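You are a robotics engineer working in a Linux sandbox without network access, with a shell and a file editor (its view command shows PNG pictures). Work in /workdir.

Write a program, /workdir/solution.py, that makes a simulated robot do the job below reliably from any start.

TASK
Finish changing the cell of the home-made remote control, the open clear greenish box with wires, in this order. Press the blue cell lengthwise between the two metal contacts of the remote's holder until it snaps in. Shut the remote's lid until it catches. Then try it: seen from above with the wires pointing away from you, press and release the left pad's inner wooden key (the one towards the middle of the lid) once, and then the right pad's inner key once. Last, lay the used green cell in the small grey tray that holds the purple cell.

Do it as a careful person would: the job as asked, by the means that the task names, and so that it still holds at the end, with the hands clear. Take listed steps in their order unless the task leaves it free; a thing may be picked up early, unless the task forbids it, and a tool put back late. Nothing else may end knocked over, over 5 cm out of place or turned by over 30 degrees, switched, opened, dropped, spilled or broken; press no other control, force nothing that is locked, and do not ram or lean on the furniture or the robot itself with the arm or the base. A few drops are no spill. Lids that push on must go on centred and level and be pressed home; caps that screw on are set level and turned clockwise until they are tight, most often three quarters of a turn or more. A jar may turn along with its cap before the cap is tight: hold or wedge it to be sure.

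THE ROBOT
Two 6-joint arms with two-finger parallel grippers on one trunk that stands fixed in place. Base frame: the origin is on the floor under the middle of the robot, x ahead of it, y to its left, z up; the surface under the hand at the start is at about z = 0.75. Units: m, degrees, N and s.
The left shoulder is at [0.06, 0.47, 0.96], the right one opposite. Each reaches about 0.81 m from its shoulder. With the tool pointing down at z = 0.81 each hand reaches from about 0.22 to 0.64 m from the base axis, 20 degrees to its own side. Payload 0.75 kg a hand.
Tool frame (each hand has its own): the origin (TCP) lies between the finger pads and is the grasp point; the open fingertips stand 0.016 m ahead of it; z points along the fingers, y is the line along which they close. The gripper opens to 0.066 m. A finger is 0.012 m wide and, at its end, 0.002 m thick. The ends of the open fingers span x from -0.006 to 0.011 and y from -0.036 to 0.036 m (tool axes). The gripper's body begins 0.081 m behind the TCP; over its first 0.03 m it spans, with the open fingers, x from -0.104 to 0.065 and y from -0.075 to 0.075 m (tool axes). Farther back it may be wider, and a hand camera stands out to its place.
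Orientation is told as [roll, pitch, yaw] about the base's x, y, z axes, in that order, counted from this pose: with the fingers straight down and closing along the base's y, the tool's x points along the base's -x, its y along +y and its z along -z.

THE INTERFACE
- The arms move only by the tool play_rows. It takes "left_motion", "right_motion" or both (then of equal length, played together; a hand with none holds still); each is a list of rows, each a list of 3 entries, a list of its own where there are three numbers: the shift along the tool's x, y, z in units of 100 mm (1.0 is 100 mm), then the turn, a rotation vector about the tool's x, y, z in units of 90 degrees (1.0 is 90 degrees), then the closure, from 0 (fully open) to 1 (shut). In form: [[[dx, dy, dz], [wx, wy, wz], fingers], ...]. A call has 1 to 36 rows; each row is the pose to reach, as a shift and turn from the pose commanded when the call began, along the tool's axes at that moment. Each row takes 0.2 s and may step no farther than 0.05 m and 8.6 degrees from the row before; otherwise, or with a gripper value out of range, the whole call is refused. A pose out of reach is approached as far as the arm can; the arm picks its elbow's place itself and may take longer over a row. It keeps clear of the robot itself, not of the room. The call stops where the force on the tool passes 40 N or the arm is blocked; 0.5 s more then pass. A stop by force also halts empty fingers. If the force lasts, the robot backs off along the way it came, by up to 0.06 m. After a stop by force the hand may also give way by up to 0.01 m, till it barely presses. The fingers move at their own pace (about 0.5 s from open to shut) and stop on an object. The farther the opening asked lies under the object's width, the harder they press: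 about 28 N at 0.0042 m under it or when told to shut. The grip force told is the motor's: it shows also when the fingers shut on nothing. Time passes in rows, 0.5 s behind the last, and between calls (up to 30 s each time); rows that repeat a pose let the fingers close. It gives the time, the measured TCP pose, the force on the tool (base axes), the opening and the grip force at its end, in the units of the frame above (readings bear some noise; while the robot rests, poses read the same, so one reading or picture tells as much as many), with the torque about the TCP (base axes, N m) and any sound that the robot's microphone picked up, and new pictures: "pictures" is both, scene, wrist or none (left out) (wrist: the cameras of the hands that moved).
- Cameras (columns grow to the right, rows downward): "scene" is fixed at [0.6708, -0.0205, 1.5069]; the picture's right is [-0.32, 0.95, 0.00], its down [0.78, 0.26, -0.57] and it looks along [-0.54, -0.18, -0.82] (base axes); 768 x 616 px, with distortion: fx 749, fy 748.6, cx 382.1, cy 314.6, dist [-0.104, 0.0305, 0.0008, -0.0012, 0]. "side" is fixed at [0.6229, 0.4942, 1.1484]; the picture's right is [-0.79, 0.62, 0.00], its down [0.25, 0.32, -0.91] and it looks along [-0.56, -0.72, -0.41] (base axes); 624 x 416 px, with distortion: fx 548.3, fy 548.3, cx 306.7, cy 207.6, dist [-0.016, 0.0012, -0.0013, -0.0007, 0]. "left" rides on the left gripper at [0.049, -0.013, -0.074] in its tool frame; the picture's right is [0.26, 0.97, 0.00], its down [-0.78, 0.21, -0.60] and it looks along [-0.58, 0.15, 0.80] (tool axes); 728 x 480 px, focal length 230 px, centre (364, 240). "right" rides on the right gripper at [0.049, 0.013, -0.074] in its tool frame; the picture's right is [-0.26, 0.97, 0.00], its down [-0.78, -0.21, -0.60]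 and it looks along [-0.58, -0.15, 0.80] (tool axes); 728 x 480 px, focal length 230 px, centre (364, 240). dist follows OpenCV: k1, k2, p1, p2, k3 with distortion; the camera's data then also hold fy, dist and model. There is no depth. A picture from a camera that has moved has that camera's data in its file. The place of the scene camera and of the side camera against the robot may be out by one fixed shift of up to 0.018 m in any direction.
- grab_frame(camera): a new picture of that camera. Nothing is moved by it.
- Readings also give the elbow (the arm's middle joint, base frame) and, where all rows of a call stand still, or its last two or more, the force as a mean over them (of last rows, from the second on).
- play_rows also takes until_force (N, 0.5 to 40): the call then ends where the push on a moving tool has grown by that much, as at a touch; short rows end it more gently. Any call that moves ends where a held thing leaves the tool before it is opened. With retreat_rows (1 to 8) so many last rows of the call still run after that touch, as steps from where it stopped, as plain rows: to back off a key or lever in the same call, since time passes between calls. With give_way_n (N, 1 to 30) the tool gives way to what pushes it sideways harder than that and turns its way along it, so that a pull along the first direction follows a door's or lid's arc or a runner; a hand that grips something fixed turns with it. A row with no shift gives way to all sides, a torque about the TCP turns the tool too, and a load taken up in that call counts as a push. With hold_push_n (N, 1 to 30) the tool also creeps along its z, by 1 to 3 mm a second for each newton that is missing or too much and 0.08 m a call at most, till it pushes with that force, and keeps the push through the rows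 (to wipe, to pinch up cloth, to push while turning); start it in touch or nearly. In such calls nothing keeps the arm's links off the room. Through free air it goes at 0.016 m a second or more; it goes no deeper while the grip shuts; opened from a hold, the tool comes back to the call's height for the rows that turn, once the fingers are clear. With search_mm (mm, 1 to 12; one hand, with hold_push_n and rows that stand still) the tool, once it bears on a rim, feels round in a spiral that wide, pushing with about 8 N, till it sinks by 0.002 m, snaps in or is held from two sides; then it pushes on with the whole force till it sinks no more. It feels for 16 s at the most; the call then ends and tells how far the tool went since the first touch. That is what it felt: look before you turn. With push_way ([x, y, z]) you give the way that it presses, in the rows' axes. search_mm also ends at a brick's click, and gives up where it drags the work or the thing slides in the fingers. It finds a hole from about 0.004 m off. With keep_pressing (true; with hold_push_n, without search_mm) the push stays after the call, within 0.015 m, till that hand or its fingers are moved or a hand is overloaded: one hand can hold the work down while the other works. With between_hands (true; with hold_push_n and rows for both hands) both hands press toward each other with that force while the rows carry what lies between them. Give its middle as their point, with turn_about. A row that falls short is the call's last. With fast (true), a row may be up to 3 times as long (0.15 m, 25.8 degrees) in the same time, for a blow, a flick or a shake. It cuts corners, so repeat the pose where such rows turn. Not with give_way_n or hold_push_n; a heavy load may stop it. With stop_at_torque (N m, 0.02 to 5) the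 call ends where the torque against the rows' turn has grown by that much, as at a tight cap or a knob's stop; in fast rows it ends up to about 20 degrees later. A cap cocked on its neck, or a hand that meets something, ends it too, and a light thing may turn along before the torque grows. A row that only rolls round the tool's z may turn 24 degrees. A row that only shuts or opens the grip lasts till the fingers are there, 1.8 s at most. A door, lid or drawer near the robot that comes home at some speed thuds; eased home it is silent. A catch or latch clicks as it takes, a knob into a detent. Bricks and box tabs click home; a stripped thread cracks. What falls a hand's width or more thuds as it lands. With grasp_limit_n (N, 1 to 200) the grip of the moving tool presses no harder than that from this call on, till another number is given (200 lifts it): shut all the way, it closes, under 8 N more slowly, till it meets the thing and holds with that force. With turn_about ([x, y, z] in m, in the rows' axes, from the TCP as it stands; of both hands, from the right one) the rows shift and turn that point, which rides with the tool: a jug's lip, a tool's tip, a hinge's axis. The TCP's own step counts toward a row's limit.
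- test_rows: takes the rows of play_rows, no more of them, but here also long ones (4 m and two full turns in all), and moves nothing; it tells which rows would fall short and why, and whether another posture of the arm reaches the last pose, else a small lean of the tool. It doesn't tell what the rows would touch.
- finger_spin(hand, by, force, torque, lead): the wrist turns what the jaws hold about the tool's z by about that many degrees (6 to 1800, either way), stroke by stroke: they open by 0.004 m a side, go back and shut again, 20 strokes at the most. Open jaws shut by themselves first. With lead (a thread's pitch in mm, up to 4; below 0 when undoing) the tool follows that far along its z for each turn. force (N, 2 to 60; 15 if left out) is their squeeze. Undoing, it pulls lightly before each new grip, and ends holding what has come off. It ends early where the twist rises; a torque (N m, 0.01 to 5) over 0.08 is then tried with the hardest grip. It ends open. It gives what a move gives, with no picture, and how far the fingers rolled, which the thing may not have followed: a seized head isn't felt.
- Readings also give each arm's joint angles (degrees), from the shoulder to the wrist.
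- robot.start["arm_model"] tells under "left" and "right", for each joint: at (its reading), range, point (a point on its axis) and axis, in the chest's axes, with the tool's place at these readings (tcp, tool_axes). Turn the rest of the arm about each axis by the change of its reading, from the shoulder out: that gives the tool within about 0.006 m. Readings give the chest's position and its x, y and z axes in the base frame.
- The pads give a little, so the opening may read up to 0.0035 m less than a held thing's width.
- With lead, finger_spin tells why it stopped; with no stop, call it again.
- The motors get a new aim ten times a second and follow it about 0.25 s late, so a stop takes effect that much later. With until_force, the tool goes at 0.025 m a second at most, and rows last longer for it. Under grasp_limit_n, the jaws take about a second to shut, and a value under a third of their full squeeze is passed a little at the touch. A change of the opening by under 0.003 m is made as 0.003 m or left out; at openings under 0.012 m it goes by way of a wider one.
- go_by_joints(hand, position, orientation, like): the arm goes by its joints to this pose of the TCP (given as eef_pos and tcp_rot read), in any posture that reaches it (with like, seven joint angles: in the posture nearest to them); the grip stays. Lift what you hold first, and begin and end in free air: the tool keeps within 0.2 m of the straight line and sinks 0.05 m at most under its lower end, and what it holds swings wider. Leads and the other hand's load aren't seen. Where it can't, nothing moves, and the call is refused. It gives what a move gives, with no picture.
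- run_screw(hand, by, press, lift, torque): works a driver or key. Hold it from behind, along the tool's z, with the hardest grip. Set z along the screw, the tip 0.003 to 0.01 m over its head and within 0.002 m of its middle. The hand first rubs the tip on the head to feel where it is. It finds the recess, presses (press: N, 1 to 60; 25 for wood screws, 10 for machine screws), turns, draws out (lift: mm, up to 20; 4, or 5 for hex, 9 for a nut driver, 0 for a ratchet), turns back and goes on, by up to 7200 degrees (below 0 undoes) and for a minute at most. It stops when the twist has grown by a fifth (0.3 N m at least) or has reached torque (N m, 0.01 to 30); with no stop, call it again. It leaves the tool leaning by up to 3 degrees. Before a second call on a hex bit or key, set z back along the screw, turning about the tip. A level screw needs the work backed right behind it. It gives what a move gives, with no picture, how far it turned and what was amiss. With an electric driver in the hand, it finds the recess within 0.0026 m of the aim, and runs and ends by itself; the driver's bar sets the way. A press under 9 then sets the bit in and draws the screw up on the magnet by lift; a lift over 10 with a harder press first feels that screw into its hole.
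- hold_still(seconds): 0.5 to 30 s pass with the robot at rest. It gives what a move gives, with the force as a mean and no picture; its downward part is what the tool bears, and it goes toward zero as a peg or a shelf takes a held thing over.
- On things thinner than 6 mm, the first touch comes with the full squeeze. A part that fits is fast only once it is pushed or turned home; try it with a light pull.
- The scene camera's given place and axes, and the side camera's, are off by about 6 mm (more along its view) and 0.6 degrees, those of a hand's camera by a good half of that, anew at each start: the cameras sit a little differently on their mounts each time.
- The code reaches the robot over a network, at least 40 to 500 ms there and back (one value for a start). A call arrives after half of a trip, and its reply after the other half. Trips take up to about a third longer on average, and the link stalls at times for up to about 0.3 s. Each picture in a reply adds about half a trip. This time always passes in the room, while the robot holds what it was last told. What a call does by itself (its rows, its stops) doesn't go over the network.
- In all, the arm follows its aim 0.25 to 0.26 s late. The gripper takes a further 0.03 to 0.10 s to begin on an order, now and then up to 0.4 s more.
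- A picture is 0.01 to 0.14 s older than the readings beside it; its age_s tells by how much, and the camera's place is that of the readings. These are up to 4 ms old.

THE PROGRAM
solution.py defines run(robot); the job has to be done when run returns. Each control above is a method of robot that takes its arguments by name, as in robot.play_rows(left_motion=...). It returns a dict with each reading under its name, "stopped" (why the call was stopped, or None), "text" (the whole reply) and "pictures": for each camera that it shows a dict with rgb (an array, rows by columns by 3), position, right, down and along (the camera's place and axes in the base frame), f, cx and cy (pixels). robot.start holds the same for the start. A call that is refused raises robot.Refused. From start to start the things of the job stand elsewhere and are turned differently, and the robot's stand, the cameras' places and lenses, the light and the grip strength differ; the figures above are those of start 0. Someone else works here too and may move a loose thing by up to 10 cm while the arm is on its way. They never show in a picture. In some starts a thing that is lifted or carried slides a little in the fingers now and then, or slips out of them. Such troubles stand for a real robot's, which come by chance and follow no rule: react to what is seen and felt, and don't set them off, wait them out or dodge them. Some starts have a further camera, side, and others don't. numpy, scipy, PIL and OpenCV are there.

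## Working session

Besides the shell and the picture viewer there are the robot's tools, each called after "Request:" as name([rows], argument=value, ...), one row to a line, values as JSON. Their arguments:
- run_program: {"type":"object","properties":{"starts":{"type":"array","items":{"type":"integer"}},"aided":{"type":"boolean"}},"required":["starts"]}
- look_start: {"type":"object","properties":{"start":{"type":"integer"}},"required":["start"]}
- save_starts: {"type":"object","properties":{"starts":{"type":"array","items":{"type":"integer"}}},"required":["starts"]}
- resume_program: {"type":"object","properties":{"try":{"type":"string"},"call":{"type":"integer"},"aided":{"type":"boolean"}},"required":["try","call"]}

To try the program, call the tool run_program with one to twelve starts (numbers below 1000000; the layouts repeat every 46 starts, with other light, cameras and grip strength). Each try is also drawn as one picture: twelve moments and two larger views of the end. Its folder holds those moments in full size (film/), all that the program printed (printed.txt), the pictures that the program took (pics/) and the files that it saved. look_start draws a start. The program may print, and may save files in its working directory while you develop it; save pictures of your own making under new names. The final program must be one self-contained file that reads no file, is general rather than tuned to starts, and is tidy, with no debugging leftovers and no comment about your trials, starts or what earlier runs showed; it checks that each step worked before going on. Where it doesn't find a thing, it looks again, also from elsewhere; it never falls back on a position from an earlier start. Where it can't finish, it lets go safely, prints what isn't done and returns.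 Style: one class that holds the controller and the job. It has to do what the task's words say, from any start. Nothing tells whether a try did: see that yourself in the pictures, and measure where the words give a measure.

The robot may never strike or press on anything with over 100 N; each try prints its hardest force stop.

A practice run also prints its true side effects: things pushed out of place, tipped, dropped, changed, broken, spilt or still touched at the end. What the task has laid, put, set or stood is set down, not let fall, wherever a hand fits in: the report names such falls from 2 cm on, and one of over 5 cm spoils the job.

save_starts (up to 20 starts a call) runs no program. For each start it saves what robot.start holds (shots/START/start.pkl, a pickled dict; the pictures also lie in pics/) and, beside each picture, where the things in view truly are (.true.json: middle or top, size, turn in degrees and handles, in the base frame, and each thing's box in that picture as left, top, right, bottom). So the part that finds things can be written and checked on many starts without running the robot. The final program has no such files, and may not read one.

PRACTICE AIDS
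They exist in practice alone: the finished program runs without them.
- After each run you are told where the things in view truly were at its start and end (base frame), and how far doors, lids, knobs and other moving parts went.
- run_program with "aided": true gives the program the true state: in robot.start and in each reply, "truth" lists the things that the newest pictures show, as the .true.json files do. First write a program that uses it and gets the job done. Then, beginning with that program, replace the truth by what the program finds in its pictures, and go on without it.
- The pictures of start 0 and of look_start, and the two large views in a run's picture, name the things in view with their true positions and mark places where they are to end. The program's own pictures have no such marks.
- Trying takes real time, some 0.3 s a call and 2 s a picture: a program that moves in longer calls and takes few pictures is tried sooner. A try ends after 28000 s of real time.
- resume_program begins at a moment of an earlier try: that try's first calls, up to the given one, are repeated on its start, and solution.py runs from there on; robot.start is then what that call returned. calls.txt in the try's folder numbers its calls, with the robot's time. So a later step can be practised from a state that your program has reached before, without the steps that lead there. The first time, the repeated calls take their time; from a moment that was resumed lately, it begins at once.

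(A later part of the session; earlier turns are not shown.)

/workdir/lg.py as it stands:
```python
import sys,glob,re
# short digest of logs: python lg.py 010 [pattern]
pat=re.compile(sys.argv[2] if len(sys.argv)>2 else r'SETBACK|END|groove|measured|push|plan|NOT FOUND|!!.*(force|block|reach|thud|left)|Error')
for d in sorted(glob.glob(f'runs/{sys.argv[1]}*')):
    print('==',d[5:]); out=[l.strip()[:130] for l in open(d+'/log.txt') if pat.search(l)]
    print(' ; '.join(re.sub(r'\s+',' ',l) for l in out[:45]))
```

```bash
cd /workdir; for r in 009 010 011 012 013 014 015 016 017; do python lg.py $r 'cell_in|measured|push (12|17|22|27) |EASE|END' 2>/dev/null | cut -c1-900; done
```

```text
== 009_start1
cell_in [ -0.3 -22.5 14.5] [57. 0.7 -5.7] true [ 0.7 -22.2 15. ] 19 ; push 12 '' lean 18 ; cell_in [ 0.2 -21.9 15.9] [56.7 0.1 -8.3] true [ -0.1 -21.6 14. ] 18 ; measured 0.97 [ 0.5 -21.9 15.6] [ 55.2 -0.9 -15.3] ; cell_in [ 0.3 -21.7 16.6] [ 56.4 -0.3 -10.3] true [ 1.1 -22.2 14. ] 18 ; measured 0.93 [ 0.4 -22.1 14.1] [ 56.3 -0. -10.6] ; cell_in [ 0.1 -21.8 16.9] [ 56.3 -0.4 -10.7] true [-107.2 -84.2 11. ] 34 ; measured 1.0 [ 0.4 -22. 14.5] [ 55.7 -0.7 -13.5] ; cell_in [ 0.2 -21.7 16.9] [ 56.1 -0.7 -11.7] true [-103.6 -84.2 11. ] 34 ; measured 0.93 [ 0.6 -22. 14.3] [ 55.6 -1. -14. ] ; cell_in [ 0.8 -21.8 18.1] [ 55.5 -0.5 -14.1] true [ 0.3 -21.6 14. ] 18 ; cell_in [ 0.8 -21.8 18. ] [ 55.4 -0.6 -14.5] true [ 0.3 -21.6 14. ] 18 ; push 12 '' lean 14 ; cell_in [ 0.5 -21.8 17.1] [ 55.5 -0.9 -14.3] true [-101.5 -85.1 11. ] 34 ; measured 0.98 [ 0.6 -22. 15. ] [ 55.2 -1. -15.4] ; cell_in [ 0.5 -
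== 009_start12
END 350.0 220 58
== 009_start26
cell_in [ 1.1 -22.8 14.7] [57.3 -0.4 2.3] true [ -0. -21.8 11. ] 5 ; push 12 'snap' lean 4 ; cell_in [ -0.8 -22.2 8.1] [57.2 0. 3.5] true [ -0. -21.8 9. ] 8 ; measured 0.9 [ -0.9 -22.2 9.1] [57.1 0.3 5.1] ; cell_in [-6.7 -3.1 7.9] [57.2 1. 2.4] true [-3. -3. 11.] 101 ; END 318.5 216 64
== 009_start28
cell_in [ -1.1 -23.4 15.5] [57.2 -0.8 2.8] true [ 0.5 -21.6 14. ] 23 ; push 12 'snap' lean 14 ; cell_in [ 0.3 -22.3 9.4] [57.3 -1.6 1.7] true [ 0.1 -21.6 9. ] 20 ; measured 0.97 [ 0.1 -22.3 8.8] [57.3 -1.5 0.9] ; cell_in [1.2 0.5 9.2] [57.1 0.3 -4.9] true [ 0. 0. 11.] 11 ; END 242.3 181 66
== 010_start1
cell_in [ -0.4 -23. 15.6] [56.9 5.1 -4.4] true [ 0.2 -23. 15. ] 17 ; measured 0.92 [ 0.2 -23. 14.6] [56.2 4.5 -9.9] ; END 440.1 506 77
== 010_start12
cell_in [ 1.3 -23.1 17.3] [57. 1.7 -5.6] true [ -0.8 -23. 15. ] 13 ; measured 0.86 [ 0.2 -22.9 13.7] [ 56.2 1.7 -10.9] ; cell_in [ 0.5 -22.6 15.5] [57.3 -1. 1.7] true [ -0.2 -23. 15. ] 9 ; measured 0.95 [ 0.4 -22.5 13.6] [57.3 -1.1 -1.7] ; push 12 'snap' lean 1 ; cell_in [ 0.2 -22.2 9. ] [57.3 -2. 1.2] true [ -0.2 -22. 9. ] 11 ; measured 1.0 [ 0.4 -22.3 9.3] [57.2 -1.6 -2. ] ; cell_in [ 1.4 -2.4 5.3] [57.3 1.5 1.3] true [-2. -2. 11.] 7 ; END 245.5 322 73
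== 010_start13
cell_in [ 3.2 -22.3 16.9] [57.2 -3.5 1.8] true [ 3.8 -22.9 15. ] 19 ; measured 0.95 [ 3.6 -22.7 14.6] [55.8 -1.6 13.1] ; push 12 '' lean 2 ; cell_in [ 3.1 -22.5 16.7] [57.2 -2.8 2.2] true [ 4.8 -21.8 15. ] 19 ; measured 0.95 [ 3.6 -22.8 14.3] [55.6 -1.3 13.8] ; cell_in [ 3.1 -22.4 16.6] [57.2 -2.5 2.5] true [ 3.8 -22.9 15. ] 19 ; measured 0.95 [ 3.6 -22.7 14.3] [55.5 -1. 14.2] ; cell_in [ 3. -22.4 16.8] [57.2 -2.4 2.9] true [ 4.4 -22.9 15. ] 19 ; measured 0.94 [ 3.5 -22.7 14.4] [55.5 -1. 14.2] ; cell_in [ -1.4 -21. 16.8] [57.2 -0.8 2.4] true [ -0.6 -21. 15. ] 19 ; measured 0.91 [ -1. -21.4 14.8] [56.1 1. 11.5] ; push 12 '' lean 2 ; cell_in [ -1.6 -21.4 16.8] [57.2 0.3 3.1] true [ 0.4 -22. 14. ] 21 ; measured 0.95 [ -0.9 -21.7 13.8] [55.9 1.4 12.7] ; cell_in [ -1. -21.9 11.5] [57.2 1.8 3.6] true [ -0.6 -22. 9. ] 33 ; measured 0.85 [ -0.8 -22. 10.6] [57. 2.2 5.4] ; cell_in [ 4.2 -1.3 8.5] 
== 010_start2
cell_in [ 0.1 -22.2 13. ] [55.8 1.4 13. ] true [ 0.5 -22.2 15. ] 61 ; measured 0.98 [ 0.7 -22.1 14.4] [55.6 2.4 13.7] ; push 12 '' lean 3 ; cell_in [ 0.2 -22.3 12.6] [56. 0.8 12.3] true [ -0.2 -21.4 14. ] 58 ; measured 0.92 [ 0.8 -22.2 14.2] [55.7 1.4 13.5] ; cell_in [ 0.2 -22.4 12.5] [55.9 1. 12.4] true [ 0.5 -22.2 14. ] 57 ; measured 0.96 [ 0.6 -22.3 13.6] [55.7 1.4 13.4] ; cell_in [ 0.2 -22.5 12.4] [56. 0.5 12. ] true [ -0.3 -22.8 14. ] 56 ; measured 0.95 [ 0.6 -22.4 13.9] [55.7 1.2 13.3] ; cell_in [ 6. -22.3 10.7] [56.9 0.6 7. ] true [ 7.8 -21.2 15. ] 58 ; measured 0.89 [ 7.8 -21.5 15. ] [55.8 1.5 13. ] ; cell_in [ -0.9 -22.8 10.6] [56.4 0.1 10. ] true [ -0.1 -22.5 15. ] 54 ; measured 0.99 [ 0.8 -22.2 14.7] [55.6 1.7 13.7] ; push 12 '' lean 3 ; cell_in [ 0.1 -22.2 12.1] [56.2 1. 11.3] true [ -0.6 -21.6 14. ] 57 ; measured 0.96 [ 0.5 -22. 13.5] [55.9 1.3 12.6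] ; cell_in [ 0.7 -21.9 12
== 010_start22
!! 125.6 stopped in row 3 (right hand): the held thing left the tool; the commanded pose is now the measured one {'stopped in row  ; SETBACK 126.5 RuntimeError('the right arm was stopped (stopped in row 3 (right hand): the held thing left the tool; the commanded  ; !! 149.3 stopped in row 3 (right hand): the held thing left the tool; the commanded pose is now the measured one {'stopped in row  ; SETBACK 150.2 RuntimeError('the right arm was stopped (stopped in row 3 (right hand): the held thing left the tool; the commanded  ; END 157.8 167 47
== 010_start9
cell_in [ 0.8 -22.4 16.7] [57.3 0.3 -1.7] true [ 0.3 -22.2 15. ] 13 ; measured 0.92 [ 0.4 -22.6 14.1] [57.1 0. -4.5] ; push 12 '' lean 16 ; cell_in [ 0.4 -22.3 13.1] [57.3 -0.9 1.6] true [ 0.3 -22.2 11. ] 6 ; measured 0.93 [ 0.2 -22.3 10.5] [57.3 -1.1 1.9] ; cell_in [ 0.4 -22.3 11.3] [57.3 -0.2 0.8] true [ -0.7 -22.1 9. ] 1 ; measured 0.94 [ 0.1 -22.3 9.9] [57.3 -0.5 -2.3] ; !! 133.3 stopped in row 4 (left hand): the held thing left the tool; the commanded pose is now the measured one {'stopped in row 4 ; SETBACK 134.2 RuntimeError('the left arm was stopped (stopped in row 4 (left hand): the held thing left the tool; the commanded po ; END 630.2 605 101
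== 011_start2
cell_in [ 0.9 -22.1 14.8] [56. 1.7 12. ] true [ -0.2 -21.4 14. ] 58 ; measured 0.92 [ 0.7 -22.1 14.4] [55.9 1.4 12.4] ; cell_in [ -2.9 -22.6 10.5] [54.5 1.8 17.8] true [ -0.2 -21.4 14. ] 58 ; measured 0.93 [ 0.6 -22.2 13.8] [55.5 1.5 14. ] ; cell_in [ -2.9 -22.5 10.8] [54.2 1.8 18.5] true [ -0.2 -21.4 14. ] 58 ; measured 0.95 [ 0.7 -22.2 13.8] [55.5 1.1 14.2] ; cell_in [ -3. -22.6 10.7] [54.2 1.8 18.5] true [ -0.2 -21.4 14. ] 58 ; measured 0.95 [ 0.6 -22.2 13.9] [55.7 1.4 13.4] ; cell_in [ -2.9 -22.7 10.1] [54.4 1.8 18. ] true [ -0.2 -21.4 14. ] 58 ; measured 0.94 [ 0.5 -22.3 13.6] [55.7 1.4 13.5] ; END 184.9
== 012_start1
cell_in [ 0.9 -22. 16.9] [ 55.8 -0.4 -12.9] true [ -0.3 -22.5 14. ] 18 ; measured 0.98 [ 0.9 -21.9 17.6] [ 54.1 -1. -18.8] ; cell_in [ 0.3 -21.7 17.1] [ 55.9 -0.7 -12.7] true [ -0.3 -22.5 14. ] 18 ; measured 0.97 [ 0.7 -21.9 15.1] [ 55.3 -1.1 -15.1] ; cell_in [ 0.4 -21.7 17.3] [ 55.8 -0.9 -13.1] true [ -0.3 -22.5 14. ] 18 ; measured 0.94 [ 0.7 -22. 14.7] [ 55.4 -1. -14.6] ; cell_in [ 0.6 -21.8 17.9] [ 55.5 -0.7 -14.4] true [ -0.3 -22.5 14. ] 18 ; measured 0.92 [ 0.9 -22.1 14.9] [ 54.8 -0.9 -16.6] ; cell_in [ 0.9 -21.8 17.9] [ 55.3 -0.7 -15.1] true [ -0.3 -22.5 14. ] 18 ; measured 0.96 [ 0.5 -22. 15.3] [ 55.5 -0.3 -14.1] ; END 306.4
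== 013_start1
END 363.7 268 49
== 013_start12
!! 45.0 stopped in row 6 (right hand): the force on the tool passed its limit at 40 N (the readings are from after the stop); the  ; SETBACK 45.9 RuntimeError('the right arm was stopped (stopped in row 6 (right hand): the force on the tool passed its limit at 40  ; !! 67.5 stopped in row 5 (right hand): the force on the tool passed its limit at 54 N (the readings are from after the stop); the  ; EASE True ; cell_in [ -0.2 -22.4 12.7] [57.2 0.4 2.5] true [ 0.8 -22. 15. ] 18 ; measured 1.0 [ -0.2 -22.1 14. ] [57.3 -0.2 -0.6] ; cell_in [ 0.5 -22.7 6.6] [57.2 0.5 3.1] true [ -0.2 -22. 9. ] 14 ; measured 0.94 [ -0.2 -22.3 9.5] [57.2 0.7 3.4] ; cell_in [ 0.3 -1.9 6.6] [57.3 -0.9 -0. ] true [-2. -3. 11.] 50 ; END 250.3 250 73
== 013_start13
EASE True ; cell_in [ -0.5 -22. 14. ] [57.2 -0.2 3.1] true [ 0.2 -22. 15. ] 4 ; measured 0.98 [ -0.7 -21.8 14.8] [57.2 -0.1 3.5] ; cell_in [ -0.8 -22.2 9.5] [57.3 0.6 1.9] true [ -0.8 -22.1 9. ] 11 ; measured 0.96 [ -0.8 -22.1 10. ] [57.3 0.4 1.3] ; cell_in [-0.5 -0.2 6.5] [57.3 0.3 0.6] true [ 2. 1. 11.] 57 ; END 225.6 211 63
== 013_start2
EASE False ; EASE False ; EASE True ; cell_in [ -4.8 -24. 9.9] [57.1 1.8 4.1] true [ 0.5 -22.2 15. ] 27 ; measured 0.83 [ -5.2 -24.3 8.9] [57.2 1.9 3.6] ; cell_in [ -2.3 -22.7 7.8] [57.3 1.3 -0. ] true [ 0.2 -21.4 11. ] 26 ; measured 0.88 [ -1. -22.3 10.7] [57.2 1.8 1.9] ; cell_in [ -3.3 -23.2 3.4] [57.3 1.5 1.1] true [ -0.6 -22. 9. ] 20 ; measured 0.79 [ -1.6 -22.4 8.3] [56.8 2.4 7.1] ; !! 182.3 stopped in row 5 (left hand): the held thing left the tool; the commanded pose is now the measured one {'stopped in row 5 ; cell_in [-1.1 0.4 7.3] [57.1 -0.3 4.2] true [ 1. 1. 11.] 27 ; END 298.8 295 88
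== 013_start22
EASE True ; cell_in [ 12.1 -33. -28.5] [57. -5.9 1.3] true [ 0.6 -21.1 21. ] 25 ; END 500.9 390 76
== 013_start28
EASE False ; EASE True ; END 293.4 355 89
== 014_start1
END 88.2
== 015_start1
END 81.2
== 016_start1
EASE True ; cell_in [ -0.5 -22.4 14.8] [57.1 -1.9 4.4] true [ 0.3 -22.2 15. ] 17 ; measured 0.98 [ -0.3 -22.4 14.5] [56.3 -1.2 10.6] ; push 12 '' lean 24 ; cell_in [ -0.5 -22.9 10. ] [57.1 -2.1 3.6] true [ 0.3 -22.2 14. ] 19 ; measured 0.94 [ -0.6 -22.3 13.4] [55.6 0.1 13.9] ; push 17 '' lean 24 ; cell_in [ -0.7 -22.8 8.6] [57.2 -2.2 3. ] true [ -0.5 -21.6 14. ] 21 ; measured 0.89 [ -0.4 -22.4 11.5] [57.2 -2.5 2.8] ; push 22 '' lean 25 ; cell_in [ -0.5 -23.1 9.6] [57.2 -2.1 2.8] true [ -0.5 -21.6 14. ] 18 ; measured 0.96 [ -0.5 -22.4 13.4] [55.6 0.1 14. ] ; push 27 '' lean 24 ; cell_in [ -0.7 -23.1 8.7] [57.2 -1.2 3.1] true [ -0.2 -23. 14. ] 18 ; measured 0.9 [ -0.8 -22.6 12.9] [55.3 0.4 15. ] ; EASE True ; cell_in [ 0.1 -22. 14.4] [57.3 0.6 1.5] true [ -0.5 -21.6 14. ] 16 ; measured 1.0 [ 0.1 -22. 14.1] [57.2 0.6 2.6] ; push 12 'snap' lean 24 ; cell_in [ 0.2 -22. 11.1] [57.3 0.8 0.1] tr
== 016_start12
EASE True ; cell_in [ -0.6 -22.3 13.3] [57.2 1.2 2.2] true [ 0. -22. 15.] 12 ; measured 1.0 [ -0.5 -22.3 13.5] [57.3 1.3 0.3] ; push 12 'snap' lean 2 ; cell_in [ -0.5 -22. 7. ] [57.3 0.2 1.2] true [ 0. -22. 9.] 24 ; measured 1.0 [ -0.3 -22.1 8.7] [57.3 0.4 0.3] ; cell_in [4.5 0.2 6.8] [57.1 -1. -4.7] true [ 1. -1. 11.] 11 ; END 233.0 186 71
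== 016_start22
EASE True ; cell_in [ 1.7 -22.8 12.9] [57.2 -2.1 -2.9] true [ -1. -22.7 21. ] 17 ; measured 0.89 [ 1.2 -22.6 13.6] [57.2 -2.2 -1.9] ; push 12 'snap' lean 22 ; cell_in [ 1.7 -22.9 6.9] [57.2 -1.4 -3.5] true [ 0.3 -21.3 15. ] 9 ; measured 0.88 [ 1.1 -22.6 8.8] [57. -1.8 -5.2] ; !! 269.1 stopped in row 3 (right hand): the held thing left the tool; the commanded pose is now the measured one {'stopped in row  ; cell_in [-2.1 1.1 3.8] [57.2 -2.8 -1.9] true [ 2. 2. 11.] 79 ; END 384.5 302 87
== 016_start28
EASE True ; cell_in [ -3.1 -21.9 5.4] [57.2 -0. 3.4] true [ -0.7 -22.2 15. ] 29 ; measured 0.87 [ -3.1 -22.1 11.8] [54. 0. 19.1] ; EASE True ; cell_in [ -6. -21.5 -2.8] [57.1 2.9 3.5] true [ 0.1 -21.6 15. ] 26 ; measured 0.87 [ -2.9 -22. 11.2] [53.6 2.1 20.2] ; END 428.6 359 113
== 016_start31
!! 98.1 stopped in row 7 (right hand): the force on the tool passed its limit at 40 N (the readings are from after the stop); the  ; SETBACK 99.1 RuntimeError('the right arm was stopped (stopped in row 7 (right hand): the force on the tool passed its limit at 40  ; END 200.5 115 29
== 016_start7
EASE True ; cell_in [ -0.6 -22.2 15.9] [57.3 0.2 1.2] true [ 0.5 -21.6 14. ] 1 ; measured 0.98 [ -0.6 -22.4 13.2] [57.3 0.5 2.1] ; push 12 '' lean 17 ; cell_in [ -0.7 -22.5 11.8] [57.3 0.9 -1.1] true [ 0.3 -22.6 10. ] 8 ; measured 0.97 [ -0.5 -22.5 9.6] [57.3 1.3 -1. ] ; push 17 'snap' lean 19 ; cell_in [ -0.6 -22.1 10.2] [57.3 1. -0.2] true [ 0.5 -21.6 9. ] 2 ; measured 0.96 [ -0.6 -22.1 8.9] [57.3 1. 1. ] ; END 514.9 376 116
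== 016_start9
EASE True ; cell_in [ 4.2 -23.8 11.1] [57.2 -0.4 -4.1] true [ 0.1 -22.1 15. ] 16 ; measured 0.84 [ 1.8 -22.9 14. ] [57.2 -0.8 -3.9] ; push 12 '' lean 17 ; cell_in [ 3.1 -23.1 9.1] [57.3 -0.9 0.2] true [ 1.1 -22.2 12. ] 20 ; measured 0.81 [ 1.7 -22.5 11. ] [57.3 -1.6 -0.6] ; push 17 'snap' lean 18 ; cell_in [ 3.5 -24.2 4.2] [57.3 0.9 -0.6] true [ 1.1 -22.2 9. ] 24 ; measured 0.73 [ 1.8 -22.9 7.4] [57.1 -1.2 -4.4] ; !! 191.5 stopped in row 4 (left hand): the held thing left the tool; the commanded pose is now the measured one {'stopped in row 4 ; !! 195.5 stopped in row 2 (left hand): the held thing left the tool; the commanded pose is now the measured one {'stopped in row 2 ; cell_in [1.4 0.2 8.1] [-57. -0.3 5.4] true [-1.1 -0.9 11. ] 11 ; END 350.2 287 80
== 017_start1
EASE True ; cell_in [ -0.8 -22.6 15.9] [-56.5 4.2 8.6] true [31.6 -3.7 11. ] 24 ; measured 1.0 [ -0.5 -22.8 14. ] [-56.9 3.1 -5.8] ; END 520.0 893 85
== 017_start28
EASE True ; cell_in [ -0.5 -21.6 12.5] [57.3 0.9 -1.6] true [ -0.7 -22.2 15. ] 1 ; measured 0.97 [ -0.1 -21.6 14.1] [57.3 1. 1.5] ; push 12 'snap' lean 10 ; cell_in [ -0.2 -22.4 7.7] [57.3 1. -1.2] true [ -0.3 -22.2 9. ] 8 ; measured 1.0 [ 0.1 -22.4 8.6] [57.2 0.3 -2.4] ; cell_in [3.2 1.2 8. ] [57.1 -1. -4.8] true [ 1. 1. 11.] 124 ; END 267.4 251 78
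== 017_start31
EASE False ; EASE False ; EASE False ; EASE False ; EASE True ; cell_in [ -1.1 -21.7 15.8] [57. 2.4 5. ] true [ 0. -21.2 15. ] 9 ; measured 0.94 [ -0.8 -21.8 14.5] [57. 2.5 5.2] ; push 12 'snap' lean 7 ; cell_in [ -0.7 -22.1 10. ] [57.2 2. 3. ] true [ -0.1 -22.2 9. ] 10 ; measured 0.76 [ -0.6 -22.1 9.8] [57.1 2.2 4.3] ; cell_in [0.4 2.9 5.5] [57.3 1.2 -2. ] true [ 0. 25. 11.] 11 ; END 441.9 501 110
== 017_start6
EASE False ; EASE True ; cell_in [ -0.8 -23.6 9.1] [57. -0.6 5.6] true [ 0.3 -22.1 15. ] 22 ; measured 0.88 [ -0.5 -21.5 14.7] [55.3 2.9 14.9] ; push 12 '' lean 26 ; cell_in [ -0.3 -22.2 10.4] [57.2 0.3 3.4] true [ 0.2 -21.1 14. ] 16 ; measured 0.96 [ -0.3 -21.2 14.2] [55.5 3.1 14. ] ; push 17 '' lean 26 ; cell_in [ -0.7 -22.6 8.6] [57.2 0.8 3.8] true [ 0.2 -21.1 14. ] 15 ; measured 0.92 [ -0.5 -21.3 13.9] [55.3 3.5 14.5] ; push 22 '' lean 25 ; cell_in [ -0.6 -23. 8.1] [57.2 0.2 2.4] true [ 0.3 -22.1 14. ] 15 ; measured 0.94 [ -0.5 -21.7 13.4] [55.7 2.7 13.4] ; !! 208.4 stopped in row 9 (left hand): the force on the tool passed its limit at 40 N (the readings are from after the stop); the  ; push 27 '' lean 25 ; cell_in [ -0.6 -22.9 8.7] [57.2 0.3 3.1] true [ 0.3 -22.1 14. ] 17 ; measured 0.94 [ -0.6 -21.7 13.7] [55.1 3.3 15.4] ; !! 221.6 stopped in row 7 (left hand): the force on the to
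```

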